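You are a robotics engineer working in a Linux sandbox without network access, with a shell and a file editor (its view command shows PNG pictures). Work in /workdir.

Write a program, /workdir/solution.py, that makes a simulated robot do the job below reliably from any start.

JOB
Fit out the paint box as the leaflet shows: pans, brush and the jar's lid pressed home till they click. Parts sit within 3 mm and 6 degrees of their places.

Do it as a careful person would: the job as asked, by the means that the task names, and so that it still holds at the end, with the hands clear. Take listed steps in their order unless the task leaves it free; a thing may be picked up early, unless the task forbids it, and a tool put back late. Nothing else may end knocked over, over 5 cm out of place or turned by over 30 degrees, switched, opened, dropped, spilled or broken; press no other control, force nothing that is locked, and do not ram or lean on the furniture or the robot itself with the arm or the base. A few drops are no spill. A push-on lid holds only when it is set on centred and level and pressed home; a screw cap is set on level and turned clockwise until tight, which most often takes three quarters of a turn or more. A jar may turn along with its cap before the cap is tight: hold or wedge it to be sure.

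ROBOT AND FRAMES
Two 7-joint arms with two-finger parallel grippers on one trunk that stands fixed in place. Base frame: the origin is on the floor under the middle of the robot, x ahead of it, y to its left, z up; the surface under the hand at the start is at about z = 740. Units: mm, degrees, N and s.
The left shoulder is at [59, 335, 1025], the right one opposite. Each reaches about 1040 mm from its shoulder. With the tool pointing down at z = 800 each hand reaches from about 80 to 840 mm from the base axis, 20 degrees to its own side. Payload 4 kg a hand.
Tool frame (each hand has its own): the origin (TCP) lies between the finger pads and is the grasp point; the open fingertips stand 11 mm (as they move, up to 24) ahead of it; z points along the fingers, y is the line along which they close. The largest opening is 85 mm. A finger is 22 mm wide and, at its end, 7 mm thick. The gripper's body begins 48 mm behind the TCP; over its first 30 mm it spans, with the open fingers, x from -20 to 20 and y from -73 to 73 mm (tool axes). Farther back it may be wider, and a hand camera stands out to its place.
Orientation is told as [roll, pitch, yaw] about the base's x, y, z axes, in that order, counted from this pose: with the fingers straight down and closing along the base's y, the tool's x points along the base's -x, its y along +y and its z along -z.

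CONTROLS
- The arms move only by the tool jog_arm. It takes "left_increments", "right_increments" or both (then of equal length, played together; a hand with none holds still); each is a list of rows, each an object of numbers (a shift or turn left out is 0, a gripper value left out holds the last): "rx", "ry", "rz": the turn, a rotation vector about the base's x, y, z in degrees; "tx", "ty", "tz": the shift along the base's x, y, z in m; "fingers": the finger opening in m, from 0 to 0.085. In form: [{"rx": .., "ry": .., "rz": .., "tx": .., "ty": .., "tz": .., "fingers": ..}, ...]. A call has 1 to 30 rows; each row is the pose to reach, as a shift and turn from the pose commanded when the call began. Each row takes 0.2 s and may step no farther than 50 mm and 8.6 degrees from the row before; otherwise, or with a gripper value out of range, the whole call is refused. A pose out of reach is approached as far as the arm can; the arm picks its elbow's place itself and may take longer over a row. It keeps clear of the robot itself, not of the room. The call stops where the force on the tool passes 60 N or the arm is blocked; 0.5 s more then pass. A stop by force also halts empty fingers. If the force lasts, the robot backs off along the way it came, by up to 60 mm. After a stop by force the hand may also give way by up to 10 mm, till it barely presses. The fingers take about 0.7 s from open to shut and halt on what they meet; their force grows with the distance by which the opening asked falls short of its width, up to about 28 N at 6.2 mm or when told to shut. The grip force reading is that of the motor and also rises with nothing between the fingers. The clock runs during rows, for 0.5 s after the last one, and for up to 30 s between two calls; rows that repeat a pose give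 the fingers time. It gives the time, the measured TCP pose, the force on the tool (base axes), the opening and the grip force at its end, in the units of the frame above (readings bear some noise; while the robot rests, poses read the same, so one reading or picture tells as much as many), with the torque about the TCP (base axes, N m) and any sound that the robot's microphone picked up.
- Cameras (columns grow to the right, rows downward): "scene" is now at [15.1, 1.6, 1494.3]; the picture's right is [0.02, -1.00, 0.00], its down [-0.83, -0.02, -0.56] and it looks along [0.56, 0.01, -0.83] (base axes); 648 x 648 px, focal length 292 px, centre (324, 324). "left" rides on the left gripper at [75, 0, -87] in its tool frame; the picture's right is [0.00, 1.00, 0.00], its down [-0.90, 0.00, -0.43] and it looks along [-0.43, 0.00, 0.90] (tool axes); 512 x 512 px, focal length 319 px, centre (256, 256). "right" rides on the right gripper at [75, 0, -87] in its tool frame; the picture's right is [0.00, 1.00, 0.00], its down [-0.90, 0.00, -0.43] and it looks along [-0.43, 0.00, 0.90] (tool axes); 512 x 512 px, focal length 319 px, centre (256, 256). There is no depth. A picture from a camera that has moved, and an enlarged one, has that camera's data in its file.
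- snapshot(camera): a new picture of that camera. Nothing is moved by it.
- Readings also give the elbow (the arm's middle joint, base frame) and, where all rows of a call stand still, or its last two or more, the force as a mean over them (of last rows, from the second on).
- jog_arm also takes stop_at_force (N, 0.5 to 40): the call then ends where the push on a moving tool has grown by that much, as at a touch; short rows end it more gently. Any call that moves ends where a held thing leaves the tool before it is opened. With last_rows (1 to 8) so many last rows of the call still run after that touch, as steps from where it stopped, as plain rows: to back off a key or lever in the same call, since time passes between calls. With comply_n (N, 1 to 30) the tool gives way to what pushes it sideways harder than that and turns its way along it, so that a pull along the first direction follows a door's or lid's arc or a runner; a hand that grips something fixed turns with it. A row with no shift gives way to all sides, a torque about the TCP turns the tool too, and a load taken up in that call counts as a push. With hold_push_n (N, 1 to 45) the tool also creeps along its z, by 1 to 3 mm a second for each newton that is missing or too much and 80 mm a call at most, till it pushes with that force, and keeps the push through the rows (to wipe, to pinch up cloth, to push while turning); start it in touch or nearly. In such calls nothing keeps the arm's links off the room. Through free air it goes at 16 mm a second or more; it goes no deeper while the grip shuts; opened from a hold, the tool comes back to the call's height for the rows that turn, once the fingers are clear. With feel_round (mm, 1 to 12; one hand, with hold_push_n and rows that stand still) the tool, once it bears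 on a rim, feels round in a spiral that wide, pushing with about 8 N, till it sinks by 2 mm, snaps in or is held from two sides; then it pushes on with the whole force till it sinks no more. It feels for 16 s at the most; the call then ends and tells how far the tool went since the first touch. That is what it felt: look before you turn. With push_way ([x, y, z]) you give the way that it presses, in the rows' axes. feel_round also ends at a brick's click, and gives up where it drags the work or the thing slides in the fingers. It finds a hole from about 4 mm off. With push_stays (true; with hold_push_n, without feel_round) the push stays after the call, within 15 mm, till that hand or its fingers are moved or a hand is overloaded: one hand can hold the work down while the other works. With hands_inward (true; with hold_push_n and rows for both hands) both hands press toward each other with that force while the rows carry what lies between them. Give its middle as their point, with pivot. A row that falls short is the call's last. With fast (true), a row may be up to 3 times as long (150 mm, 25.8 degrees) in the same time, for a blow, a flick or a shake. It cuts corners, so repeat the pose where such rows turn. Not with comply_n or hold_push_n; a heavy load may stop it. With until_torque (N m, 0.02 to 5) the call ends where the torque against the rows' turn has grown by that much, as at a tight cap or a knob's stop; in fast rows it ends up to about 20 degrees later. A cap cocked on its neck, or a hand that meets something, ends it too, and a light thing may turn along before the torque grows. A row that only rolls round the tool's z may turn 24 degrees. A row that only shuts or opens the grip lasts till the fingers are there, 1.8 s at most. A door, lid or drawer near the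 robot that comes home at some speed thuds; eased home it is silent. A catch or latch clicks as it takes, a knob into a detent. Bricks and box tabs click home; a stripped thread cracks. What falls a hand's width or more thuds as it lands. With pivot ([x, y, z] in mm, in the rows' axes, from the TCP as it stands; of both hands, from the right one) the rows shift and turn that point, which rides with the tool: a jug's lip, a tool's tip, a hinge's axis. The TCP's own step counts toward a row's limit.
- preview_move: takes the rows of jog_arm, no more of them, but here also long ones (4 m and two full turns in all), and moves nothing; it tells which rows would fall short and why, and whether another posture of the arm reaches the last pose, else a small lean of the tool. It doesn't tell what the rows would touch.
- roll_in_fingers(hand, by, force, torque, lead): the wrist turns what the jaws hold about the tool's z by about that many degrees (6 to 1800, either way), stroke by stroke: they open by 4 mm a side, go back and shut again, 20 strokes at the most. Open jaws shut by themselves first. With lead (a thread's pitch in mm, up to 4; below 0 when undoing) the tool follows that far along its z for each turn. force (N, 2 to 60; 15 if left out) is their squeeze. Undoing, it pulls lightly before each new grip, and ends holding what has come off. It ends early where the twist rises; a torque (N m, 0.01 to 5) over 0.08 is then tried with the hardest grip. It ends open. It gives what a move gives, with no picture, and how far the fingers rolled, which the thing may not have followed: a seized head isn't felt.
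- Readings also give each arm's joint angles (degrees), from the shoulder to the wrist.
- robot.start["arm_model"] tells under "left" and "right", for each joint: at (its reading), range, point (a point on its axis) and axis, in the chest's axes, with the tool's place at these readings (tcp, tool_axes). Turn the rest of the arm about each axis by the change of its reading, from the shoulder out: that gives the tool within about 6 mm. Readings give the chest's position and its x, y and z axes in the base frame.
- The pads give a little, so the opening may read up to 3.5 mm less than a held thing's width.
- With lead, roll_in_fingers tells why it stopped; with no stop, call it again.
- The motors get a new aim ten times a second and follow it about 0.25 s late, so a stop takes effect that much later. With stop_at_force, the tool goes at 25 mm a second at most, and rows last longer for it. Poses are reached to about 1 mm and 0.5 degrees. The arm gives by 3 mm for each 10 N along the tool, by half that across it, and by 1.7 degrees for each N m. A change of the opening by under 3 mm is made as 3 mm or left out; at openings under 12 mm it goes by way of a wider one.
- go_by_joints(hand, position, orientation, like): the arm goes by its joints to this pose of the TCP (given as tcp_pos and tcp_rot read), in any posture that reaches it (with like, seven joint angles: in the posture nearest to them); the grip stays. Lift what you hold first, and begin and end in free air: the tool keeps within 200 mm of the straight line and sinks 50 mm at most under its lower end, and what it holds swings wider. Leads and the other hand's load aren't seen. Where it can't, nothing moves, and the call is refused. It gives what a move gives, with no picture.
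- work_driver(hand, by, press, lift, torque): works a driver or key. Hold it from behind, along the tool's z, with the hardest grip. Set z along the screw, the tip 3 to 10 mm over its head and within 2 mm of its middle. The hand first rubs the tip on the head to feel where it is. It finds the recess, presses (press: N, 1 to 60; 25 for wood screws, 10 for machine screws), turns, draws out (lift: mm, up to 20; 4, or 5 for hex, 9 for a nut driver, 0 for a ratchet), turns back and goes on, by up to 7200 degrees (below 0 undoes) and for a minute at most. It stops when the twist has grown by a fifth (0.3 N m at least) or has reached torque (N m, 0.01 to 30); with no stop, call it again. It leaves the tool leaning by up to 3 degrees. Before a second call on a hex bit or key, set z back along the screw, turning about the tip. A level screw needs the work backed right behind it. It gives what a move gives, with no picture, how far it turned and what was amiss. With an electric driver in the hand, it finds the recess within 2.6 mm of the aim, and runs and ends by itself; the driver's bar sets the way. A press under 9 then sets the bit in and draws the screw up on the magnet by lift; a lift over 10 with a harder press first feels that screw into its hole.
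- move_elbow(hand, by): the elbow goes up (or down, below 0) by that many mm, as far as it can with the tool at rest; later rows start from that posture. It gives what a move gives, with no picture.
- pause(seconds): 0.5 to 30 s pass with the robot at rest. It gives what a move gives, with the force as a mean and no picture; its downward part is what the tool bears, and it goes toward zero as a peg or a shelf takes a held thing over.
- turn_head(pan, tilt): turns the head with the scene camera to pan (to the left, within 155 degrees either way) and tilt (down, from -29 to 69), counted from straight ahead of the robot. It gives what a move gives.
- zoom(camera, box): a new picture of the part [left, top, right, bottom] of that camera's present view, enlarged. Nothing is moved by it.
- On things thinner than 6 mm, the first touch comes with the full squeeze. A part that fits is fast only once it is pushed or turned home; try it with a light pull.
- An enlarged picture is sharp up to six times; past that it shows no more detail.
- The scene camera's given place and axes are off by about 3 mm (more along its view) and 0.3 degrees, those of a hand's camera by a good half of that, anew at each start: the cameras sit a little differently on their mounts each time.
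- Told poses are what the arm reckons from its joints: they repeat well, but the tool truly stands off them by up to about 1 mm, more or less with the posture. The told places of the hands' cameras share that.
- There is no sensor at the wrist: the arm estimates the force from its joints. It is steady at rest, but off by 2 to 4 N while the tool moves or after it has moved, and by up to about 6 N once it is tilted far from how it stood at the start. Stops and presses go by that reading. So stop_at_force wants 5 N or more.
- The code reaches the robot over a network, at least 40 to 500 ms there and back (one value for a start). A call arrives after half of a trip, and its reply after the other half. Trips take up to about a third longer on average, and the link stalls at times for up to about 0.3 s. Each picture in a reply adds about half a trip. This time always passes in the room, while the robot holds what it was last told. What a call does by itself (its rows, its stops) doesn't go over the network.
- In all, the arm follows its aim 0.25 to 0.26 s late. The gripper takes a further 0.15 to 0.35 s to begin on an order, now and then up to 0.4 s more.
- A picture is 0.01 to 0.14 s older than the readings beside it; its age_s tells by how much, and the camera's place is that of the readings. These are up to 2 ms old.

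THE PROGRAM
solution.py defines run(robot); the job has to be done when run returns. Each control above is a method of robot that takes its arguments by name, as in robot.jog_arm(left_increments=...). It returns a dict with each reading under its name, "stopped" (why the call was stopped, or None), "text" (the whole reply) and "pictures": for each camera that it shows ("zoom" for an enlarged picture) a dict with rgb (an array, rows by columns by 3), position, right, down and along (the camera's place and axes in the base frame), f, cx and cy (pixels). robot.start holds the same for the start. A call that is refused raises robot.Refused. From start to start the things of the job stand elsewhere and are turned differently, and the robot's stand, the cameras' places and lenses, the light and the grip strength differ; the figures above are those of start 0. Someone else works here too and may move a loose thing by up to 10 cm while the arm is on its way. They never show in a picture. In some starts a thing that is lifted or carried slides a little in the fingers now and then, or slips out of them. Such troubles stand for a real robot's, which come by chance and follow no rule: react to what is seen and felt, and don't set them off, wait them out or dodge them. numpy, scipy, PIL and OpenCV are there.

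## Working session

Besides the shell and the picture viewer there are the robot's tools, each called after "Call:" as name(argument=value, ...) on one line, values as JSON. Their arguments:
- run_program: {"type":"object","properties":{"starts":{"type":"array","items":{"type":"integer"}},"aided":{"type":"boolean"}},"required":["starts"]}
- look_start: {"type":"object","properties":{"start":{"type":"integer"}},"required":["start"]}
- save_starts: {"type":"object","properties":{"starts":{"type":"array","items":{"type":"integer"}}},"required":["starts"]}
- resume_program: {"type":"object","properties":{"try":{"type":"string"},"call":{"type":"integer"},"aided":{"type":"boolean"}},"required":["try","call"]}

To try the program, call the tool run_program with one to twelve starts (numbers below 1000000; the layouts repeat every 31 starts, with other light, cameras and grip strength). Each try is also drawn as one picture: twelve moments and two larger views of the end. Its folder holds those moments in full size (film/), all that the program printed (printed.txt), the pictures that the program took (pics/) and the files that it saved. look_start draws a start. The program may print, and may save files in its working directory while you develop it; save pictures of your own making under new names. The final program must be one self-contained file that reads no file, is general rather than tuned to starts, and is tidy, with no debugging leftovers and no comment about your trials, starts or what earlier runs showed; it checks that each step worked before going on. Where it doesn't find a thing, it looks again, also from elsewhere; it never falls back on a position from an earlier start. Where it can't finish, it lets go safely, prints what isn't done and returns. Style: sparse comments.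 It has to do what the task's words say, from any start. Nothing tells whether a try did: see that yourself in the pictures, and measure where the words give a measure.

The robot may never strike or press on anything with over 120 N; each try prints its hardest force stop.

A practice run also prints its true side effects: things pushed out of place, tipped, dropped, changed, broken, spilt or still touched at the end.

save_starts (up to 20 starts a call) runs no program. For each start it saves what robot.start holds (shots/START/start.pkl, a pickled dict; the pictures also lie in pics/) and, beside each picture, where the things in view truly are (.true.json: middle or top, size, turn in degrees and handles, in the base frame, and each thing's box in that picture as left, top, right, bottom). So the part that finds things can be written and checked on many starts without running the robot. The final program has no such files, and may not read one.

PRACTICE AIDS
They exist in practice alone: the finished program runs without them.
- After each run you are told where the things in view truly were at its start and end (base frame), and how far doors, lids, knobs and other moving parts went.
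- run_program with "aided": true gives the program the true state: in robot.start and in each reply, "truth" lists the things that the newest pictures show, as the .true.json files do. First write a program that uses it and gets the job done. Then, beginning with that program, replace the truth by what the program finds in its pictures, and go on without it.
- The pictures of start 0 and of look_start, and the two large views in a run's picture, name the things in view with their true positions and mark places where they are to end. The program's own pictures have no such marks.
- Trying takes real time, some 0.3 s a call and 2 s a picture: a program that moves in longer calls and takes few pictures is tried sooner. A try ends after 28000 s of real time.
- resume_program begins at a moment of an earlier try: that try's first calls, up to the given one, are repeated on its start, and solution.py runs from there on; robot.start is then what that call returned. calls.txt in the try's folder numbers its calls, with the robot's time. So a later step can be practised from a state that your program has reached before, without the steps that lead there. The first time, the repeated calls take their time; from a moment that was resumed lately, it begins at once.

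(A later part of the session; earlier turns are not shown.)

```bash
cd /workdir && cat src/f_job.py
```

```text
# ---------------------------------------------------------------- the job

TABLE = cuboid((-1000, 2000), (-2000, 2000), (0, TABLE_Z))
STANDOFF = 45.0


def alike(kind, pose):
    """The poses in which a part looks as it does in this one."""
    return [pose @ turn(z=a) for a in np.arange(0, 360, kind.symmetry)]


def around(pose, kind, margin):
    more = np.array([margin, margin, 2])
    return np.concatenate([Solid(pose, solid.low - more, solid.high + more).skin(500) for solid in kind.solids])


@dataclass
class Pick:
    arm: Arm
    grip: Grip
    opening: float
    spot: np.ndarray = None  # where the part is set down to be taken anew; None if it goes straight home


class Job:
    def __init__(self, robot):
        self.link = Link(robot)
        self.arms = [Arm(self.link, "left"), Arm(self.link, "right")]
        self.scene = Camera(self.link, "scene")
        self.berth = None  # where the box stands, give or take its play
        self.box, self.leaflet, self.parts = None, None, []

    # ------------------------------------------------------------ what stands where

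    def fixtures(self):
        solids = BOX_SOLIDS + [BOX_LEDGE] + CORNER_STOPS + BRUSH_RESTS
        return [solid.moved(self.berth) for solid in solids] + [LEAFLET.moved(self.leaflet)]

    def ground(self):
        return [TABLE.moved(shift(z=-3)), BOARD.moved(self.berth @ shift(z=-3))]

    def others(self, part):
        return [solid for other in self.parts if other is not part for solid in other.solids()]

    def neighbours(self, part):
        return [solid for other in self.parts if other is not part and other.seated for solid in other.solids()]

    def obstacles(self, part):
        return self.ground() + self.fixtures() + self.others(part)

    def blockers(self, part):
        """What may hide a part, or pass for it."""
        solids = [LEAFLET.moved(self.leaflet)] + [solid for arm in self.arms for solid in arm.solids()]
        if part.kind is LID or part.tipped:
            solids += [solid for other in self.parts if other.hue is None and other.name != part.name
                       for solid in other.solids()]
        return solids

    def miss(self, part, pose):
        """How far a pose is from the part's home, as a twist there."""
        home = self.box @ part.home
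        return min((untwist(inv(home) @ same) for same in alike(part.kind, pose)), key=lambda v: abs(v[5]))

    def in_place(self, part, proud):
        miss = self.miss(part, part.pose)
        return (not part.tipped and norm(miss[:2]) < 2.5 and -2.5 < miss[2] < proud
                and abs(miss[5]) < 4 and norm(miss[3:5]) < 5 + proud / 2)

    # ------------------------------------------------------------ moving about

    def travel(self, arm, goal, opening=None):
        """Goes to a pose by a clear way; a load stays low and goes round tall things, so that it can't fall far."""
        points = hand_points(5 * math.ceil(max(opening or 0, arm.reading("opening")) / 5))
        if arm.held:
            points = np.concatenate([points] + [solid.skin(6) for solid in arm.held.solids(arm.load)])
        solids, start = self.obstacles(arm.held), arm.pose

        def raised(pose, height):
            return shift(z=max(0, BOARD_Z + height - apply(pose, points)[:, 2].min())) @ pose

        ways = itertools.product((0, 70, 120, 170), (28, 36, 45, 55, 70, 100, 140))
        for lane, height in sorted(ways, key=lambda way: way[1 if arm.held else 0]):
            route = [raised(start, height), raised(goal, height)]
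            if lane:
                route[1:1] = [shift(x=min(0, self.berth[0, 3] - lane - pose[0, 3])) @ pose for pose in route]
            poses = [pose for a, b in zip(route, route[1:]) for pose in arm.between(a, b, 10)]
            if all(arm.strain(pose, REACH + 14) < math.inf and clearance(apply(pose, points), solids, 9) > 8
                   for pose in poses):
                via = [pose for pose in route if norm(pose - start) > 1 and norm(pose - goal) > 1]
                arm.move(*via, goal, opening=opening)
                return
        raise Trouble(f"the {arm.side} hand finds no clear way")

    def park(self, arm):
        if norm((arm.pose - arm.rest)[:3, 3]) > 20:
            self.travel(arm, arm.rest, 85)

    def use(self, arm):
        self.park(self.arms[1 - self.arms.index(arm)])

    # ------------------------------------------------------------ looking

    def begin(self):
        for arm in self.arms:
            arm.straighten()
        for tilt in (48, 40, 56):
            with suppress(NotSeen):
                self.link.call("turn_head", pan=0, tilt=tilt)
                self.scene.snapshot()
                view = self.scene.zoom([(660, -380, BOARD_Z), (660, 380, BOARD_Z)])
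                self.box = find_box(view, (630, 0))
                self.scene.white = white_of(view, self.box)
                view = self.scene.zoom(apply(self.box, [(160, -290, 0), (160, 290, 0), (300, 0, 270)]))
                self.leaflet, hues = read_leaflet(view, self.box)
                break
        else:
            raise NotSeen("the box or its leaflet isn't found")
        rough = self.box
        self.berth = shift(*rough[:2, 3], BOARD_Z) @ turn(z=yaw_of(rough))
        for arm in self.arms:
            self.calibrate(arm)
        error, ray = (self.box - rough)[:3, 3], self.leaflet[:3, 3] - view.eye
        self.scene.mount = inv(view.told) @ shift(*error) @ view.told
        self.leaflet = shift(*(error - error[2] * ray / ray[2])) @ self.leaflet
        self.parts = parts_in_order(hues)
        self.survey()

    def calibrate(self, arm):
        """Finds the hand camera's mounting error and colour cast from views of the box."""
        self.use(arm)
        for yaws in ((30, 170), (60, 150), (45, 110, 180)):
            with suppress(NotSeen):
                sightings = []
                for yaw in yaws:
                    point = apply(self.box, (30 * math.cos(math.radians(yaw)), 50 * arm.sign, 0))
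                    self.travel(arm, arm.aimed(point, yaw * arm.sign, 120), 85)
                    view = arm.camera.snapshot()
                    seen, _ = fit_box(view, self.box, arm.solids(), 15)
                    sightings.append((view, fit_box(view, seen, arm.solids(), 4)[0]))
                white = white_of(*sightings[0])
                arm.camera.mount, self.box = mount_from(sightings)
                arm.camera.white, self.berth = white, self.box
                return
        raise NotSeen(f"the {arm.side} camera doesn't find the box")

    def spot(self, view, part, middle, reach):
        """Where a part shows by its colour; a white one doesn't show so in the white box."""
        box = [BOX_SOLIDS[0].moved(self.box @ shift(z=part.kind.height - 3))] if part.white else []
        return find_part(view, part, middle, reach, self.blockers(part) + box)

    def sightings(self, view, part, middle, reach):
        """Copies of a part as it seems to lie in a picture, the likelier first."""
        kinds = PAN_LIES if part.astray and part.kind in PAN_LIES else [part.kind]
        trials = [replace(part, kind=kind) for kind in kinds]
        for trial in trials:
            with suppress(NotSeen):
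                yield replace(trial, pose=self.spot(view, trial, middle, reach)[0])
        for trial in trials:
            if trial.white:
                with suppress(NotSeen):
                    yield replace(trial, pose=find_outline(view, trial, middle, min(reach, 200), self.blockers(trial)))

    def survey(self):
        """Looks for all loose parts with the head camera."""
        for arm in self.arms:
            self.park(arm)
        views = [(self.scene.zoom([(630, y - 360, BOARD_Z), (630, y + 360, BOARD_Z)]), (630, y)) for y in (-290, 290)]
        for part in self.parts:
            if not part.seated:
                part.kind, found = PAN if part.tipped else part.kind, []
                for view, middle in views:
                    with suppress(NotSeen):
                        found.append(self.spot(view, part, middle, 450))
                part.pose = max(found, key=lambda item: item[1], default=[None])[0]

    def look_over(self, arm, part, point, yaw, height):
        """Looks for a part from above a point, and notes the parts that lie near it."""
        self.travel(arm, arm.aimed(point, yaw, height))
        view = arm.camera.snapshot()
        for seen in self.sightings(view, part, point[:2], 30 + height):
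            if seen.tipped:
                seen.pose, share = fit_closely(arm.zoom(around(seen.pose, seen.kind, 14)), seen, seen.pose, arm.solids())
            if not seen.tipped or share > 0.75:
                break
        else:
            raise NotSeen(f"{part.name} isn't seen")
        part.kind, part.pose = seen.kind, seen.pose
        for other in self.parts:
            if other is not part and not other.seated and other.pose is not None and apart(other.pose, part.pose) < 100:
                with suppress(NotSeen):
                    other.pose, _ = self.spot(view, other, other.pose[:2, 3], 100)

    def locate(self, part):
        """Finds a part with a hand camera, where it was last seen or else anywhere; gives that arm."""
        for again in (False, True):
            if again or part.pose is None:
                self.survey()
            if part.pose is None:
                break
            point, (arm, yaw) = part.pose[:3, 3], self.viewpoint(part)
            self.use(arm)
            for height in (130, 220):
                with suppress(NotSeen):
                    self.look_over(arm, part, point, yaw, height)
                    return arm
                yaw = arm.sign * (60 if abs(yaw) > 110 else 150)
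        part.astray = True
        for arm, x, y in itertools.product(self.arms, (480, 700), (80, 300, 520)):
            self.use(arm)
            with suppress(NotSeen):
                self.look_over(arm, part, np.array([x, arm.sign * y, BOARD_Z]), arm.sign * 100, 220)
                return arm
        raise Lost(f"{part.name} isn't found")

    def viewpoint(self, part):
        if not part.tipped and (pick := self.straight_home(part, part.pose, self.obstacles(part))):
            return pick.arm, pick.arm.yaw(part.pose @ pick.grip.pose)
        arm = self.arms[int(part.pose[1, 3] < 0)]
        return arm, arm.sign * 90

    def look_closely(self, arm, part):
        view, blockers = arm.zoom(around(part.pose, part.kind, 14)), arm.solids() + self.neighbours(part)
        fits = []
        for trial in itertools.chain([part], self.sightings(view, part, part.pose[:2, 3], 100)):
            fits.append((*fit_closely(view, trial, trial.pose, blockers), trial.kind))
            if fits[-1][1] > 0.7:
                break
        pose, share, kind = max(fits, key=lambda fit: fit[1])
        if share < 0.6:
            raise NotSeen(f"{part.name} isn't where it was")
        part.kind, part.pose = kind, min(alike(kind, pose), key=lambda same: norm(same - part.pose))
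        miss = self.miss(part, pose)
        if part.kind is BRUSH and abs(miss[0]) < 3 and abs(miss[1]) < 45 and miss[2] < 0 and abs(miss[5]) < 3:
            part.pose = self.box @ part.home @ shift(y=miss[1])  # its clips tell its height better than a picture
        part.clicked = self.link.latched and norm(miss[:2]) < 6
        down = self.in_place(part, 2) or (part.clicked and part.pressed)
        part.seated = down and (part.clicked or not part.kind.clicks)

    def look_at_load(self, arm):
        view = arm.zoom(around(arm.pose @ arm.load, arm.held.kind, 10))
        load, _ = fit_held(view, arm.held, arm.pose, arm.load, arm.solids())
        if norm(untwist(inv(arm.load) @ load) / (1, 1, 1.5, 2, 2, 2)) > 1.3:
            arm.load = load

    def look_at_box(self, arm):
        contents = [part for part in self.parts if part.seated]
        blockers = arm.solids() + [solid for part in self.parts if not part.seated
                                   for solid in part.solids(arm.pose @ arm.load if part is arm.held else None)]
        with suppress(NotSeen):  # its stops hold it within about a millimetre
            self.box, _ = fit_box(arm.camera.snapshot(), self.berth, blockers, 3, (1.5, 1.5, 0.3, 0.1, 0.1, 0.3), contents)
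        for part in contents:
            part.pose = self.box @ part.home

    def inspect(self):
        """Looks into the box with the head camera; what doesn't show at home no longer counts as seated."""
        for arm in self.arms:
            self.park(arm)
        view = self.scene.zoom(apply(self.berth, [(0, -160, 0), (0, 160, 0)]))
        contents = [part for part in self.parts if part.seated]
        box, _ = fit_box(view, self.berth, (), 6, (4, 4, 0.3, 0.1, 0.1, 0.5), contents)
        for part in reversed(contents):
            if part.kind is JAR and any(other.kind is LID and other.seated for other in contents):
                continue  # hidden by the lid that it bears
            pose, share = best_fit(view, part, [box @ part.home], self.neighbours(part), (3, 3, 0.5, 1, 1, 3))
            part.seated = share > 0.5 and apart(pose, box @ part.home) < 3

    # ------------------------------------------------------------ choosing a grip

    def picks(self, pose, choices):
        """The grips that each arm can reach on a part at a pose, easiest first."""
        found = []
        for arm, grip in itertools.product(self.arms, choices):
            hand = pose @ grip.pose
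            cost = arm.strain(hand) + arm.strain(hand @ shift(z=STANDOFF), REACH + 10) / 4 + grip.cost
            if cost < math.inf:
                cost += min(norm((hand @ shift(z=STANDOFF) - arm.pose)[:3] * (30, 30, 30, 1)) / 8, 4)
                found.append((cost + tilt_of(hand) / 8, arm, grip))
        return sorted(found, key=lambda item: item[0])

    def opening_for(self, hand, grip, solids):
        """The widest opening with which the fingers pass round a part, if there is one."""
        for room, least in ((16, 2), (10, 2), (6, 0.7)):
            points = hand_points(grip.width + room)
            if all(clearance(apply(hand @ shift(z=z), points), solids, 4) > least for z in (0, 15, 30)):
                return grip.width + room

    def homeward(self, part, arm, load, reach=REACH + 8):
        """The easiest pose of the hand that puts a part home, and its cost."""
        hands = [home @ inv(load) for home in alike(part.kind, self.box @ part.home)]
        costs = [arm.strain(hand, reach) + abs(arm.yaw(hand) - arm.sign * 90) / 20 for hand in hands]
        return hands[int(np.argmin(costs))], min(costs)

    def straight_home(self, part, pose, solids):
        ranked = [(cost + self.homeward(part, arm, inv(grip.pose), REACH)[1], arm, grip)
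                  for cost, arm, grip in self.picks(pose, [grip for grip in grips(part.kind) if grip.fits_box])]
        for cost, arm, grip in sorted(ranked, key=lambda item: item[0])[:50]:
            if cost < math.inf and (opening := self.opening_for(pose @ grip.pose, grip, solids)):
                return Pick(arm, grip, opening)

    def for_rolling(self, part, pose, solids):
        """The pick with which a tipped part can be rolled upright on open ground."""
        kind, found = part.kind, []
        skin = np.concatenate([solid.skin(10) for solid in part.solids(pose)])
        if tilt_of(pose) > 9 or clearance(skin, self.fixtures() + self.others(part)) < 12:
            return None
        wide, high = kind.solids[0].high[1], kind.height / 2
        hand = rolling_hand(wide, high, kind.widths[0])
        for arm, same in itertools.product(self.arms, alike(kind, level(pose))):
            hands = [same @ shift(z=rise - high) @ turn(x=angle) @ hand
                     for angle, rise in ((0, 0), (45, 8), (90, wide - high))]
            cost = sum(arm.strain(each @ shift(z=z), REACH + z / 4) for each in hands for z in (0, STANDOFF))
            if cost < 20:
                found.append((cost + norm((hands[0] - arm.pose)[:3]) / 200, arm, hands))
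        for _, arm, hands in sorted(found, key=lambda item: item[0]):
            grip = Grip(inv(pose) @ hands[0], kind.widths[0])
            if opening := min(self.opening_for(each, grip, solids) or 0 for each in hands):
                return Pick(arm, grip, opening)

    def direct(self, part, pose, solids):
        """The pick that takes a part on from a pose with no change of grip."""
        return (self.for_rolling if part.tipped else self.straight_home)(part, pose, solids)

    def free_spots(self, part):
        """Level poses with room round them, on the board before the box or else on the table."""
        box, rows = self.berth, ((-128, BOARD_Z), (-260, TABLE_Z))
        for (x, z), y, yaw in itertools.product(rows, (0, 50, -50, 100, -100, 150, -150, 220, -220), (0, 90, 45, -45)):
            spot = shift(*apply(box, (x, y - box[1, 3], 0))[:2], z + part.kind.height) @ turn(z=yaw_of(box) + yaw)
            points = np.concatenate([solid.skin(10) for solid in part.solids(spot)])
            if clearance(points, self.fixtures() + self.others(part), 25) > 22:
                yield spot

    def by_way_of(self, part, arm, grip, spots, solids):
        for spot in spots:
            hand = spot @ grip.pose
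            if arm.strain(hand) < 6 and self.opening_for(hand, grip, solids):
                return spot

    def plan(self, part):
        """How to pick a part up, or None if no grip is free."""
        solids = self.obstacles(part)
        if pick := self.direct(part, part.pose, solids):
            return pick
        spots = list(itertools.islice((spot for free in self.free_spots(part) for spot in (free, free @ turn(z=180))
                                       if self.direct(part, spot, solids)), 12))
        for aside, depth in itertools.product((0, 0.3, -0.3, 0.6, -0.6), (1, 0.55)):
            for _, arm, grip in self.picks(part.pose, grips(part.kind, depth, aside))[:40]:
                if opening := self.opening_for(part.pose @ grip.pose, grip, solids):
                    if (spot := self.by_way_of(part, arm, grip, spots, solids)) is not None:
                        return Pick(arm, grip, opening, spot)

    def fingertips_on(self, part, pose, arm, solids):
        """The arm and the pose with which shut fingertips reach a part's top at a pose, leaning as little as they can."""
        top = level(pose) @ shift(z=max(solid.high[2] for solid in part.kind.solids))
        for lean, arm, yaw in itertools.product(sorted(range(-40, 41, 8), key=abs), (arm, *self.arms), (90, -90, 0, 180)):
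            hand = top @ turn(z=yaw) @ turn(y=lean) @ shift(-np.sign(lean) * PAD, 0, fingertip(0))
            if arm.strain(hand) < 8 and clearance(apply(hand, hand_points(0)), solids, 4) > -1:
                return arm, hand
        raise Trouble(f"{part.name} can't be reached")

    # ------------------------------------------------------------ handling

    def approach(self, part):
        """Looks at a part from just above it, till the hand stands ready to take it; gives the arm and the pick."""
        arm = self.locate(part)
        pick = self.plan(part)
        for _ in range(4):
            if pick:
                arm = pick.arm
                self.use(arm)
                self.travel(arm, part.pose @ pick.grip.pose @ shift(z=STANDOFF), pick.opening)
            else:
                self.travel(arm, arm.aimed(part.pose[:3, 3], arm.yaw(arm.pose), 75), 85)
            self.look_closely(arm, part)
            if part.seated or not (pick := self.plan(part)):
                return arm, None
            off = untwist(inv(part.pose @ pick.grip.pose @ shift(z=STANDOFF)) @ arm.pose)
            if pick.arm is arm and norm(off[:3]) < 25 and norm(off[3:]) < 25:
                return arm, pick
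        raise Trouble(f"no steady grip on {part.name} is found")

    def take(self, part, pick):
        arm, hand = pick.arm, part.pose @ pick.grip.pose
        deeper = 5 if part.kind is BRUSH else 0  # so thin that the fingertips must find what it lies on
        arm.move(hand @ shift(z=STANDOFF - 10), opening=pick.opening)
        met = arm.feel(hand @ shift(z=-deeper), 10, 4)
        high = (inv(hand) @ arm.pose)[2, 3]
        if high > 1.7 + deeper / 3:
            raise Trouble(f"the fingers met something above {part.name}")
        if met and deeper:
            hand = hand @ shift(z=high)
        elif abs(high) > 0.5:
            arm.move(hand)
        arm.fingers(0)
        if not -3.5 < arm.reading("opening") - pick.grip.width < 2.5:
            arm.fingers(pick.opening)
            raise Trouble(f"{part.name} isn't between the fingers as it should be")
        off = untwist(inv(arm.pose) @ hand) * (1, 0, 1, 0, 1, 0)
        arm.held, arm.load = part, twist(off) @ inv(pick.grip.pose)
        part.pressed, part.astray = False, part.tipped

    def way_out(self, part):
        """A level shift that brings a part to where it can be gripped."""
        solids, things = self.obstacles(part), self.fixtures() + self.others(part)
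        skin = np.concatenate([solid.skin(5) for solid in part.kind.solids])
        flat = level(part.pose)
        flat[2, 3] = BOARD_Z + part.kind.height
        least = min(clearance(apply(shift(z=2) @ part.pose, skin), things, 2), 0) - 0.5
        for length, angle in itertools.product((12, 24, 40, 60), sorted(range(0, 360, 30), key=lambda a: abs(a - 180))):
            way = apply(turn(z=angle), (length, 0, 0))
            if all(clearance(apply(shift(*way * t) @ shift(z=2) @ part.pose, skin), things, 2) > least
                   for t in (0.25, 0.5, 0.75, 1)):
                on_board = clearance(apply(shift(*way) @ flat, skin), things, 2) > 0
                goal = shift(*way) @ (flat if on_board else part.pose)
                if any(self.opening_for(goal @ grip.pose, grip, solids)
                       for _, _, grip in self.picks(goal, grips(part.kind))[:8]):
                    return way
        raise Trouble(f"{part.name} can't be gripped or slid free")

    def push_along(self, arm, part, way):
        steps = (way * -length / norm(way) - (0, 0, part.kind.dip + 2) for length in itertools.count(0, 2))
        behind = next(step for step in steps if clearance(part.pose[None, :3, 3] + step, part.solids()) > 13)
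        arm, hand = self.fingertips_on(part, shift(*behind) @ part.pose, arm, self.obstacles(part) + part.solids())
        self.use(arm)
        self.travel(arm, shift(z=25) @ hand, 0)
        if arm.feel(hand, 6):
            raise Trouble(f"the fingertips don't get behind {part.name}")
        arm.feel(shift(*way * (1 + 14 / norm(way))) @ hand, 15, 3)
        return arm

    def drag_along(self, arm, part, way):
        arm, hand = self.fingertips_on(part, part.pose, arm, self.others(part))
        self.use(arm)
        self.travel(arm, shift(z=22) @ hand, 0)
        if not arm.feel(shift(z=-12) @ hand, 5):
            raise Trouble(f"the fingertips don't meet {part.name}")
        goal = shift(*way * (1 + 8 / norm(way))) @ arm.pose
        arm.jog(arm.between(arm.pose, goal, 4), hold_push_n=6, push_way=[0, 0, -1])
        return arm

    def slide(self, arm, part):
        """Shifts a part that can't be gripped, with the fingertips behind it or else on top of it."""
        way = self.way_out(part)
        try:
            arm = self.push_along(arm, part, way)
        except Trouble:
            arm = self.drag_along(arm, part, way)
        part.pose = shift(*way) @ part.pose
        arm.move(shift(z=STANDOFF) @ arm.pose)
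        arm.fingers(60)

    def let_go(self, arm, room):
        part, arm.held = arm.held, None
        part.pose = arm.pose @ arm.load
        arm.fingers(arm.reading("opening") + room)
        arm.move(arm.pose @ shift(z=15), arm.pose @ shift(z=STANDOFF))

    def set_down(self, arm, spot):
        self.travel(arm, shift(z=28) @ spot @ inv(arm.load))
        if not arm.held.tipped:
            with suppress(NotSeen):
                self.look_at_load(arm)
        hand = spot @ inv(arm.load)
        arm.move(shift(z=6) @ hand)
        arm.feel(shift(z=-9) @ hand, 6)
        self.let_go(arm, 10)

    def stand_up(self, arm, part):
        """Rolls a held pan that has tipped over upright, in quarter turns with a new grip for each."""
        kind, width = part.kind, part.kind.widths[0]
        wide, high = kind.solids[0].high[1], kind.height / 2
        middle = shift(*part.pose[:3, 3]) @ shift(z=-high) @ turn(z=yaw_of(arm.pose) - 90)
        for quarter in range(kind.quarters):
            hand = rolling_hand(wide, high, width)
            if quarter:
                arm.fingers(width + 10)
                arm.move(middle @ shift(z=4) @ turn(x=45) @ hand, middle @ hand)
                arm.fingers(0)
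            raised = middle @ shift(z=math.hypot(wide, high) - high + 6)
            arm.move(*[raised @ turn(x=angle) @ hand for angle in (0, 30, 60, 90)])
            middle, wide, high = middle @ shift(z=wide - high), high, wide
            arm.feel(middle @ shift(z=-8) @ turn(x=90) @ hand, 5)
        self.let_go(arm, 10)
        part.kind, part.pose = PAN, middle @ shift(z=high)

    def insert(self, arm, part):
        kind = part.kind

        def caught():
            return (arm.pose - hand)[2, 3] > kind.sink - 2.5 and not self.link.latched

        self.travel(arm, shift(z=kind.sink + 18) @ self.homeward(part, arm, arm.load)[0])
        self.look_at_box(arm)
        self.look_at_load(arm)
        hand, cost = self.homeward(part, arm, arm.load)
        if cost == math.inf:
            raise Trouble(f"{part.name} has slid too far in the fingers")
        arm.move(shift(z=kind.sink + 3) @ hand)
        if not arm.feel(shift(z=-9) @ hand, 7):
            raise Trouble(f"{part.name} meets nothing at its place")
        if caught():
            arm.jog([arm.pose] * 5, hold_push_n=12, feel_round=3, push_way=[0, 0, -1])
        if caught():
            raise Trouble(f"{part.name} doesn't go into its place")
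        if kind.clicks and not self.link.latched:
            arm.feel(shift(z=-26) @ arm.pose, 22)
        self.let_go(arm, 4.5 if kind in (DISH, BRUSH) else 8)
        self.check(arm, part)
        self.press_home(arm, part)

    def check(self, arm, part):
        self.look_at_box(arm)
        if self.in_place(part, part.kind.sink):
            part.pose = self.box @ part.home
        self.look_closely(arm, part)

    def wants_pressing(self, part):
        return part.kind.clicks and not part.seated and (part.clicked or self.in_place(part, part.kind.sink))

    def press(self, arm, part):
        """Pushes on a part in its place with the fingertips; gives the arm that did it."""
        arm, hand = self.fingertips_on(part, self.box @ part.home, arm, self.others(part))
        self.use(arm)
        self.travel(arm, shift(z=part.kind.sink + 12) @ hand, 0)
        arm.feel(shift(z=-35) @ hand, 32)
        arm.move(shift(z=10) @ hand, hand @ shift(z=STANDOFF - 8))
        arm.fingers(60)
        part.pressed = True
        return arm

    def press_home(self, arm, part):
        for _ in range(3):
            if self.wants_pressing(part):
                arm = self.press(arm, part)
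                self.check(arm, part)

    def advance(self, part):
        arm, pick = self.approach(part)
        if self.wants_pressing(part) and not part.pressed:
            self.press_home(arm, part)
        elif pick:
            self.take(part, pick)
            if pick.spot is not None:
                self.set_down(arm, pick.spot)
            elif part.tipped:
                self.stand_up(arm, part)
            else:
                self.insert(arm, part)
        elif not part.seated:
            self.slide(arm, part)

    def recover(self):
        """Draws the hands back and puts down what they hold."""
        for arm in self.arms:
            if arm.held:
                spots = (spot for spot in self.free_spots(arm.held) if arm.strain(spot @ inv(arm.load)) < math.inf)
                if (spot := next(spots, None)) is not None:
                    self.set_down(arm, spot)
                else:
                    arm.feel(shift(z=-90) @ arm.pose, 6)
                    self.let_go(arm, 10)
            elif arm.pose[2, 3] < BOARD_Z + 80:
                arm.move(arm.pose @ shift(z=STANDOFF))

    def fit_in(self, part):
        self.link.latched = part.clicked
        for _ in range(8):
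            if part.seated:
                return
            try:
                self.advance(part)
            except Lost:
                raise
            except Trouble as why:
                print(f"{part.name}: {why}")
                with suppress(Trouble):
                    self.recover()
        if not part.seated:
            raise Trouble(f"{part.name} can't be fitted")

    def fit_all(self):
        for part in self.parts:
            self.fit_in(part)
        if self.link.loosened:
            for part in self.parts:
                if part.kind.clicks:
                    self.press(self.arms[0], part)
            self.link.loosened = False

    def undone(self):
        return [part.name for part in self.parts if not part.seated] if self.parts else ["all the parts"]


def run(robot):
    job = Job(robot)
    for last in (False, False, True):
        try:
            if not job.parts:
                job.begin()
            job.fit_all()
        except Trouble as why:
            print(why)
        with suppress(Trouble):
            job.recover()
            if job.parts and not last:
                job.inspect()
        if not job.undone():
            break
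    for arm in job.arms:
        with suppress(Trouble):
            job.park(arm)
    print("Not done: " + ", ".join(job.undone()) if job.undone() else "The paint box is fitted out.")
```

```bash
cd /workdir && d=runs/036_start167; sed -n 355,470p $d/log.txt | cut -c1-230; cat src/e_arm.py
```

```text
  fit_closely mixing dish [ 718.44 -294.09  761.28   -0.04   -0.38   -4.11] q0.85  0.1s
  plan right lean 0.0 tcp [ 0.    0.   14.09] w48 op64 yaw -94 spot None 0.0s
take ['mixing dish', '']
  #189 t383 r n1  [718.9, -294.1, 811.0] [0.6, -0.4, -94.1] F [-0.1, -0.3, -1.3] op 64.8  
  #190 t386 r n9 {'stop_at_force': 10} [718.1, -293.6, 774.9] [0.5, 0.1, -94.1] F [0.1, 1.3, -0.6] op 64.8  
  #191 t388 r n1  [718.0, -293.8, 774.7] [0.2, 0.0, -94.1] F [0.9, -0.4, -1.5] op 47.9  
insert ['right', 'mixing dish']
  #192 t391 r n12  [627.6, 21.6, 802.6] [0.1, -0.1, -90.2] F [1.2, -0.4, -2.6] op 47.9  
  #193 snapshot {'camera': 'right'} 
  fit_box (array([644.15, -40.13, 746.01,  -0.01,   0.  ,   0.07]), 0.63) 0.3s
  #194 zoom {'camera': 'right', 'box': [96, 118, 416, 438]} 
  fit_held mixing dish slip [ 0.23 -0.01  1.11  0.47  0.    0.01] q0.79  0.5s
  #195 t394 r n1  [629.1, 22.0, 790.1] [0.1, 0.1, -90.2] F [1.1, 0.1, -3.5] op 47.9  
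  #196 t397 r n14 {'stop_at_force': 7} [627.9, 22.1, 778.8] [0.1, 0.1, -89.7] F [-0.3, -0.3, -0.3] op 47.9 the force on the tool ch 
  #197 t399 r n1  [629.3, 22.0, 778.4] [0.1, 0.1, -89.7] F [0.0, 0.0, -0.6] op 52.5  ['heard: pop']
  #198 t400 r n3  [628.6, 21.2, 822.6] [0.0, 0.1, -89.7] F [0.9, 0.4, -2.4] op 52.5  ['heard: snap']
  #199 snapshot {'camera': 'right'} 
  fit_box (array([643.5 , -39.9 , 746.02,  -0.01,  -0.01,  -0.08]), 0.52) 1.0s
  #200 zoom {'camera': 'right', 'box': [119, 102, 391, 374]} 
  fit_closely mixing dish [627.83  21.58 764.95  -0.26  -0.23   0.11] q0.85  0.2s
  check mixing dish [-0.25 -0.15 -1.07 -0.25 -0.23  0.18] True 4.4s
approach ['jar']
  #201 t405 r n12  [627.5, -254.6, 903.1] [-0.2, 0.4, -170.0] F [1.4, 2.4, -1.1] op 52.5  
  #202 snapshot {'camera': 'right'} 
  find_part jar [ 627.87 -254.37  772.68    0.      0.      9.78] s0.26 0.7s
  plan right lean 0.0 tcp [0.   0.   9.54] w42 op58 yaw -170 spot None 0.0s
  #203 t408 r n3  [628.4, -254.2, 827.8] [0.3, -0.2, -170.4] F [-0.2, 0.6, 0.5] op 58.4  
  #204 zoom {'camera': 'right', 'box': [178, 177, 332, 331]} 
  fit_closely jar [ 627.48 -255.06  773.36   -0.04   -0.09    9.97] q0.93  0.2s
  plan right lean 0.0 tcp [0.   0.   9.54] w42 op58 yaw -170 spot None 0.0s
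take ['jar', '']
  #205 t409 r n1  [626.5, -255.1, 817.3] [-0.2, -0.1, -169.9] F [1.4, -0.1, -0.6] op 58.4  
  #206 t412 r n9 {'stop_at_force': 10} [627.7, -255.3, 783.0] [-0.2, -0.1, -169.9] F [1.0, -0.2, -0.6] op 58.4  
  #207 t414 r n1  [627.4, -255.1, 783.2] [0.2, 0.1, -170.1] F [0.1, -0.3, -1.7] op 42.0  
insert ['right', 'jar']
  #208 t418 r n14  [617.8, -134.3, 815.3] [-0.1, 0.0, -90.3] F [0.4, -0.9, -1.6] op 42.0  
  #209 snapshot {'camera': 'right'} 
  fit_box (array([643.67, -41.09, 746.02,  -0.  ,  -0.01,  -0.05]), 0.53) 0.2s
  #210 zoom {'camera': 'right', 'box': [162, 209, 349, 396]} 
  fit_held jar slip [ 0.28  0.38  1.15  0.25 -0.32 -0.23] q0.81  0.1s
  #211 t420 r n1  [619.0, -135.1, 801.3] [-0.1, 0.0, -89.9] F [-1.2, -1.0, -0.6] op 42.0  
  #212 t424 r n15 {'stop_at_force': 7} [618.1, -135.7, 787.1] [-0.1, 0.0, -89.9] F [0.5, 0.8, 0.5] op 42.0 the force on the tool ch 
  #213 t426 r n1  [618.1, -135.7, 787.1] [-0.1, 0.0, -89.9] F [1.0, 1.1, -0.2] op 50.0  
  #214 t427 r n3  [618.2, -135.1, 832.2] [0.1, 0.1, -90.0] F [0.0, -0.3, -2.6] op 50.0  
  #215 snapshot {'camera': 'right'} 
  fit_box (array([643.88, -40.74, 746.04,   0.  ,  -0.01,  -0.01]), 0.58) 0.2s
  #216 zoom {'camera': 'right', 'box': [178, 177, 333, 332]} 
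  fit_closely jar [ 618.6  -135.29  777.98    0.02   -0.31    0.37] q0.82  7.2s
  check jar [ 0.24 -0.25 -0.05  0.02 -0.3   0.38] True 10.6s
approach ['lid']
  #217 t437 r n16  [682.9, -397.2, 887.7] [0.0, 0.0, 164.9] F [-0.1, 1.7, -0.7] op 50.0  
  #218 snapshot {'camera': 'right'} 
  find_part lid [ 682.13 -397.64  758.03    0.      0.     45.  ] s0.50 0.3s
  plan right lean 0.0 tcp [ 0.   0.  14.3] w36 op52 yaw -195 spot None 0.4s
  #219 t440 r n3  [682.1, -397.7, 816.9] [0.1, 0.0, 165.0] F [0.2, -0.5, -1.2] op 52.8  
  #220 zoom {'camera': 'right', 'box': [180, 177, 332, 329]} 
  fit_closely lid [ 682.   -397.7   758.69   -0.75   -0.71   45.  ] q0.90  0.2s
  plan right lean 0.0 tcp [ 0.   0.  14.3] w36 op52 yaw -195 spot None 0.4s
take ['lid', '']
  #221 t443 r n1  [680.7, -397.9, 807.7] [-0.2, 1.1, 165.0] F [0.4, -0.3, -1.0] op 52.8  
  #222 t445 r n9 {'stop_at_force': 10} [682.6, -396.8, 773.4] [0.4, 0.8, 165.1] F [1.3, 1.3, -0.2] op 52.8  
  #223 t448 r n1  [682.3, -396.9, 773.6] [0.4, 0.8, 165.1] F [0.9, 1.4, -0.8] op 36.0  
insert ['right', 'lid']
  #224 t452 r n18  [618.2, -135.4, 833.3] [0.3, -0.1, -90.0] F [0.0, -0.7, -1.9] op 36.0  
  #225 snapshot {'camera': 'right'} 
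  fit_box (array([643.98, -40.86, 746.04,  -0.01,  -0.01,  -0.04]), 0.57) 0.2s
  #226 zoom {'camera': 'right', 'box': [170, 215, 342, 387]} 
  fit_held lid slip [-0.74  0.27  0.34  0.63 -1.18  0.  ] q0.80  0.4s
  #227 t455 r n1  [618.8, -134.4, 819.0] [-0.3, 0.0, -90.1] F [0.3, -0.6, -1.4] op 36.0  
  #228 t458 r n14 {'stop_at_force': 7} [618.2, -134.4, 807.3] [-0.2, -0.3, -90.1] F [0.7, -0.1, -1.4] op 36.0 the force on the tool ch ['heard: snap']
  #229 t459 r n1  [618.3, -134.4, 807.3] [-0.2, -0.3, -90.1] F [1.0, 0.1, -1.3] op 44.8  
  #230 t461 r n3  [618.6, -134.5, 852.9] [0.0, -0.2, -90.0] F [-0.1, 0.2, -2.5] op 44.8  
  #231 snapshot {'camera': 'right'} 
  fit_box (array([643.98, -40.79, 745.99,   0.  ,  -0.01,  -0.03]), 0.57) 0.3s
  #232 zoom {'camera': 'right', 'box': [190, 190, 320, 320]} 
  fit_closely lid [ 618.73 -135.15  792.24   -0.3    -0.76   -0.03] q0.93  0.2s
  check lid [ 0.3  -0.07 -1.04 -0.31 -0.76 -0.  ] True 4.5s
press ['left', 'pan 1']
  fingertips_on ('left', array([686.14,  73.99, 788.48,   0.  ,   0.  ,  89.97])) 0.0s
  #233 t466 r n13  [420.1, -499.7, 950.4] [0.1, -0.1, -90.0] F [1.1, 1.4, -1.5] op 84.7  
  #234 t470 l n15  [686.1, 75.1, 807.3] [0.1, 0.1, 90.2] F [-0.8, -0.1, -0.9] op 0.0  
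  #235 t475 l n28 {'stop_at_force': 32} [685.6, 75.4, 788.3] [0.0, 0.0, 89.8] F [-2.3, -0.5, 4.0] op 0.0 the force on the tool ch 
  #236 t477 l n3  [686.2, 74.0, 823.7] [0.0, 0.0, 89.8] F [0.6, -0.5, -1.1] op 0.0  
  #237 t479 l n1  [686.1, 74.2, 823.6] [-0.1, 0.0, 89.8] F [0.7, -0.7, -0.3] op 60.5  
press ['left', 'pan 2']
  fingertips_on ('left', array([686.12,  41.19, 788.47,   0.  ,   0.  ,  89.97])) 0.0s
  #238 t481 l n2  [685.9, 41.1, 806.2] [0.0, 0.1, 89.9] F [-0.2, 0.7, -0.2] op 0.0  
  #239 t487 l n28 {'stop_at_force': 32} [685.8, 41.4, 788.2] [0.1, 0.0, 89.9] F [-0.8, 1.6, 3.9] op 0.0 the force on the tool ch 
  #240 t488 l n3  [686.3, 40.5, 824.4] [0.1, 0.0, 90.4] F [1.3, -0.8, -0.6] op 0.0  
  #241 t490 l n1  [686.6, 40.4, 824.7] [0.0, 0.0, 90.4] F [1.0, -0.9, 0.2] op 59.8  
press ['left', 'pan 3']
  fingertips_on ('left', array([686.1 ,   8.39, 788.47,   0.  ,   0.  ,  89.97])) 0.0s
  #242 t491 l n2  [685.9, 8.7, 806.4] [-0.3, -0.3, 89.9] F [0.5, -0.8, -0.5] op 0.0  
  #243 t497 l n28 {'stop_at_force': 32} [686.4, 8.5, 788.0] [0.1, -0.2, 89.9] F [-0.4, -0.7, 4.1] op 0.0 the force on the tool ch 
  #244 t499 l n3  [685.6, 8.5, 823.6] [0.1, 0.3, 90.0] F [-0.8, 0.5, 0.2] op 0.0  
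  #245 t501 l n1  [685.5, 8.5, 824.9] [0.1, 0.3, 89.9] F [-0.9, -0.1, -0.1] op 59.8  
press ['left', 'pan 4']
  fingertips_on ('right', array([686.09, -24.41, 788.47,  -0.  ,  -0.  , -90.03])) 0.0s
  #246 t506 l n17  [419.7, 499.7, 949.7] [-0.2, 0.0, 89.8] F [0.7, -1.2, -0.7] op 85.0  
  #247 t510 r n17  [686.4, -24.3, 807.1] [-0.2, -0.1, -89.9] F [0.4, -0.8, -1.6] op 0.0  
  #248 t515 r n28 {'stop_at_force': 32} [686.1, -24.5, 787.8] [-0.2, 0.0, -89.9] F [-1.4, -0.8, 2.8] op 0.0 the force on the tool ch 
  #249 t517 r n3  [686.2, -24.2, 824.6] [0.3, 0.0, -90.4] F [-0.3, 0.0, -1.0] op 0.0  
  #250 t518 r n1  [686.4, -24.7, 825.1] [0.4, 0.0, -90.4] F [1.0, -0.2, -0.2] op 59.8  
press ['left', 'pan 5']
  fingertips_on ('right', array([686.07, -57.21, 788.47,  -0.  ,  -0.  , -90.03])) 0.0s
  #251 t520 r n2  [685.3, -56.5, 807.1] [-0.1, 0.4, -89.9] F [0.5, 1.9, -2.5] op 0.0  
  #252 t525 r n28 {'stop_at_force': 32} [686.3, -57.4, 788.0] [-0.1, -0.1, -89.9] F [0.4, -0.6, 1.6] op 0.0 the force on the tool ch 
  #253 t526 r n3  [686.3, -56.9, 824.8] [0.0, -0.1, -89.9] F [-0.4, 0.5, -1.4] op 0.0  
  #254 t528 r n1  [685.9, -56.9, 825.1] [0.0, -0.1, -89.9] F [-0.5, 0.8, -1.8] op 59.8  
press ['left', 'pan 6']
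  fingertips_on ('right', array([686.06, -90.01, 788.47,  -0.  ,  -0.  , -90.03])) 0.0s
  #255 t530 r n2  [686.2, -90.6, 806.3] [-0.1, 0.2, -90.4] F [-0.9, 0.2, -0.9] op 0.0  
  #256 t535 r n28 {'stop_at_force': 32} [686.8, -90.4, 787.9] [0.1, -0.1, -89.8] F [-1.0, 0.0, 1.5] op 0.0 the force on the tool ch 
  #257 t537 r n3  [684.8, -90.7, 825.0] [0.1, -0.1, -89.8] F [0.2, 0.4, -2.4] op 0.0  
  #258 t539 r n1  [684.9, -90.8, 824.8] [0.1, -0.1, -90.3] F [0.5, -0.5, -0.7] op 59.8  
press ['left', 'pan 7']


# ---------------------------------------------------------------- the robot

# A hand's frame: origin at the TCP, z back along the fingers, y the way they close, the camera towards -x.
UPPER_ARM, FOREARM, WRIST = 420.8, 314.4, 309.5
REACH = 724.0
PAD = 11.0
HAND_CAMERA = cuboid((-92, -45), (-24, 24), (72, 115))


def fingertip(opening):
    return 11 + 57.15 * (math.sqrt(1 - (opening / 114.3 - 0.0932) ** 2) - 0.7598)


def hand_solids(opening):
    tip, half = -fingertip(opening), opening / 2
    solids = [cuboid((-20, 20), (-73, 73), (48, 78)), cuboid((-45, 45), (-50, 50), (78, 200))]
    for s in (-1, 1):
        solids += [cuboid((-PAD, PAD), (s * half, s * (half + 8)), (tip, tip + 20)),
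                   cuboid((-14, 14), (s * half, s * (half + 17)), (tip + 20, tip + 38)),
                   cuboid((-20, 20), (s * half, s * (half + 31)), (tip + 38, 48))]
    return solids


@cache
def hand_points(opening):
    return np.concatenate([solid.skin(5 if solid.low[2] < -5 else 20) for solid in hand_solids(opening) + [HAND_CAMERA]])


@dataclass
class Grip:
    pose: np.ndarray  # of the hand in the part's frame
    width: float
    cost: float = 0.0
    fits_box: bool = False


@cache
def grips(kind, depth=1.0, aside=0.0):
    """The ways to hold a kind of part, with the hand leaning about the line along which it closes.

    depth is the share of the usual dip, aside the share of the way from the part's middle to its end.
    """
    found, dip = [], depth * kind.dip
    for across, width in enumerate(kind.widths):
        for yaw, lean in itertools.product(range(0, 360, np.clip(kind.symmetry, 30, 180)), range(-32, 33, 4)):
            slope = math.tan(math.radians(abs(lean)))
            if dip < 9 * slope:
                continue
            # The patch where pad and part overlap is centred on the point of the grip.
            length = min(2 * PAD, dip / (slope + 1e-9))
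            rest = dip - length * slope
            side, corner = math.copysign(1, lean), length * (dip + 2 * rest) / (3 * (dip + rest))
            along = turn(z=90 * (1 - across)) @ shift(aside * kind.solids[0].high[1 - across])
            pose = (along @ turn(z=yaw) @ shift(side * corner, 0, -dip) @ turn(y=lean)
                    @ shift(-side * PAD, 0, fingertip(width)))
            for skew in kind.skews:
                upper_tip = shift(-np.sign(skew) * width / 2, 0, -dip)
                found.append(Grip(upper_tip @ turn(y=skew) @ inv(upper_tip) @ pose, width,
                                  abs(lean) / 2 + 1.5 * abs(skew), not across and not skew and abs(lean) <= 20))
    return found


def rolling_hand(half_width, half_height, grip_width):
    """The hand, about a block's middle, that can roll it a quarter turn about x with its fingertips off the ground."""
    tips = shift(0, max(9.8 - half_width, -7), max(9.8 - half_height, -7))
    return tips @ turn(z=90) @ turn(y=45) @ shift(z=fingertip(grip_width))


class Link:
    """The robot's controls and its newest readings."""

    def __init__(self, robot):
        self.robot, self.readings = robot, dict(robot.start)
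        self.latched = False  # the part in work was heard to click home
        self.loosened = False  # another one was heard to come loose

    def call(self, control, **arguments):
        try:
            reply = getattr(self.robot, control)(**arguments)
        except self.robot.Refused as why:
            raise Trouble(f"{control} was refused: {why}") from None
        self.readings.update(reply)
        heard = str(reply.get("heard"))
        self.loosened |= "pop" in heard and not self.latched
        self.latched = "snap" in heard or "click" in heard or (self.latched and "pop" not in heard)
        return reply


class Camera:
    def __init__(self, link, name):
        self.link, self.name, self.mount, self.white = link, name, np.eye(4), 1.0
        self.whole = View(link.robot.start["pictures"][name])

    def snapshot(self):
        self.whole = View(self.link.call("snapshot", camera=self.name)["pictures"][self.name], self.mount, self.white)
        return self.whole

    def zoom(self, points):
        """An enlarged picture that holds these points, as they would show in the last whole one."""
        pixels, full = self.whole.project(points), len(self.whole.rgb)
        size = int(np.clip(np.ptp(pixels, axis=0).max(), full / 5, full))
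        left, top = (int(u) for u in ((pixels.min(0) + pixels.max(0) - size) / 2).clip(0, full - size))
        reply = self.link.call("zoom", camera=self.name, box=[left, top, left + size, top + size])
        return View(reply["pictures"]["zoom"], self.mount, self.white)


class Arm:
    def __init__(self, link, side):
        self.link, self.side, self.sign = link, side, 1 if side == "left" else -1
        self.shoulder = np.add(link.readings["chest position"], (59, self.sign * 335, 0))
        self.rest = shift(420, self.sign * 500, 950) @ turn(z=self.sign * 90)
        self.camera = Camera(link, side)
        self.lens = inv(self.pose) @ self.camera.whole.told
        self.held, self.load = None, None  # the part in the fingers and its pose in the hand

    def reading(self, name):
        return self.link.readings[f"{self.side}_{name}"]

    @property
    def pose(self):
        pose = shift(*self.reading("tcp_pos"))
        pose[:3, :3] = Rotation.from_euler("xyz", self.reading("tcp_rot"), degrees=True).as_matrix()
        return pose

    def solids(self):
        return [solid.moved(self.pose) for solid in hand_solids(self.reading("opening") + 2)]

    def zoom(self, points):
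        return self.camera.zoom(apply(self.camera.whole.told @ inv(self.pose @ self.lens), points))

    def yaw(self, pose):
        """A pose's yaw, counted the way round that the last joint can turn."""
        return self.sign * ((self.sign * yaw_of(pose) + 40) % 360 - 40)

    def strain(self, pose, reach=REACH):
        """How near the arm is to its limits at a pose; infinite beyond them."""
        wrist = pose[:3, 3] + WRIST * pose[:3, 2] - self.shoulder
        length = norm(wrist)
        roll = self.sign * (self.yaw(pose) - math.degrees(math.atan2(wrist[1], wrist[0])))
        bend = math.acos(np.clip((length ** 2 + FOREARM ** 2 - UPPER_ARM ** 2) / (2 * length * FOREARM), -1, 1))
        pitch = math.degrees(math.acos(-pose[:3, 2] @ wrist / length) - bend)
        if not (300 < length < reach and 15 < roll < 260 and pitch < 110 and pose[2, 2] > 0.7):
            return math.inf
        return max(0, length - 700) / 4 + max(0, abs(roll - 135) - 80) / 8

    def aimed(self, point, yaw, height):
        """A pose over a point, leaning towards the shoulder as far as it must to reach."""
        way = point[:2] - self.shoulder[:2]
        axis = np.array([way[1], -way[0]]) / norm(way)
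        for lean in range(0, 44, 4):
            pose = shift(*point) @ turn(*(lean * axis)) @ turn(z=yaw) @ shift(z=height)
            if self.strain(pose, REACH - 10) < math.inf:
                return pose
        raise Trouble(f"the {self.side} hand can't look there")

    def between(self, start, goal, step):
        """Poses from start to goal, at most step mm and 7 degrees apart."""
        a, b = (np.r_[untwist(p @ turn(z=-self.yaw(p))), self.yaw(p)] for p in (start, goal))
        count = math.ceil(max(norm((b - a)[:3]) / step, (norm((b - a)[3:6]) + abs(b[6] - a[6])) / 7, 1))
        return [twist(v[:6]) @ turn(z=v[6]) for v in np.linspace(a, b, count + 1)[1:]]

    def jog(self, poses, opening=None, **options):
        start, rows = self.pose, []
        for pose in poses:
            step = np.r_[(pose - start)[:3, 3] / 1000, untwist(pose @ inv(start))[3:]]
            rows.append(dict(zip(("tx", "ty", "tz", "rx", "ry", "rz"), step.tolist())))
            if opening is not None:
                rows[-1]["fingers"] = opening / 1000
        reply = self.link.call("jog_arm", **{f"{self.side}_increments": rows}, **options)
        if self.held and (self.reading("opening") < min(self.held.kind.widths) - 4.5
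                          or "left the tool" in str(reply["stopped"])):
            self.held.pose, self.held.astray, self.held = self.pose @ self.load, True, None
            raise Trouble("the part slipped out of the fingers")
        return reply["stopped"]

    def move(self, *goals, opening=None):
        """Goes through free air by way of these poses."""
        poses = []
        for start, goal in zip((self.pose, *goals), goals):
            poses += self.between(start, goal, 35) + [goal]
        for first in range(0, len(poses) - 1, 22):
            some = poses[:-1][first:first + 22]
            stopped = self.jog(some, opening)
            if stopped or norm((self.pose - some[-1])[:3, 3]) > 12:
                raise Trouble(f"the {self.side} arm didn't get there ({stopped or 'out of reach'})")

    def feel(self, goal, force, step=1.5):
        """Goes towards a pose till the push has grown by force; tells whether it met something."""
        step = max(step, norm((goal - self.pose)[:3, 3]) / 28)
        if self.jog(self.between(self.pose, goal, step), stop_at_force=force):
            return True
        short = (self.pose - goal)[:3, 3]
        if norm(short) > 2:
            self.jog([shift(*short) @ self.pose])  # rows count from the aim, so this eases the push
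        return norm(short) > 2

    def fingers(self, opening):
        self.jog([self.pose], opening)

    def straighten(self):
        """Takes the resting pose, in the posture that the reach checks assume."""
        self.link.call("go_by_joints", hand=self.side, position=self.rest[:3, 3].tolist(),
                       orientation=[0, 0, self.sign * 90], like=[-40, 20, -20, 103, 8, 59, 107])
```

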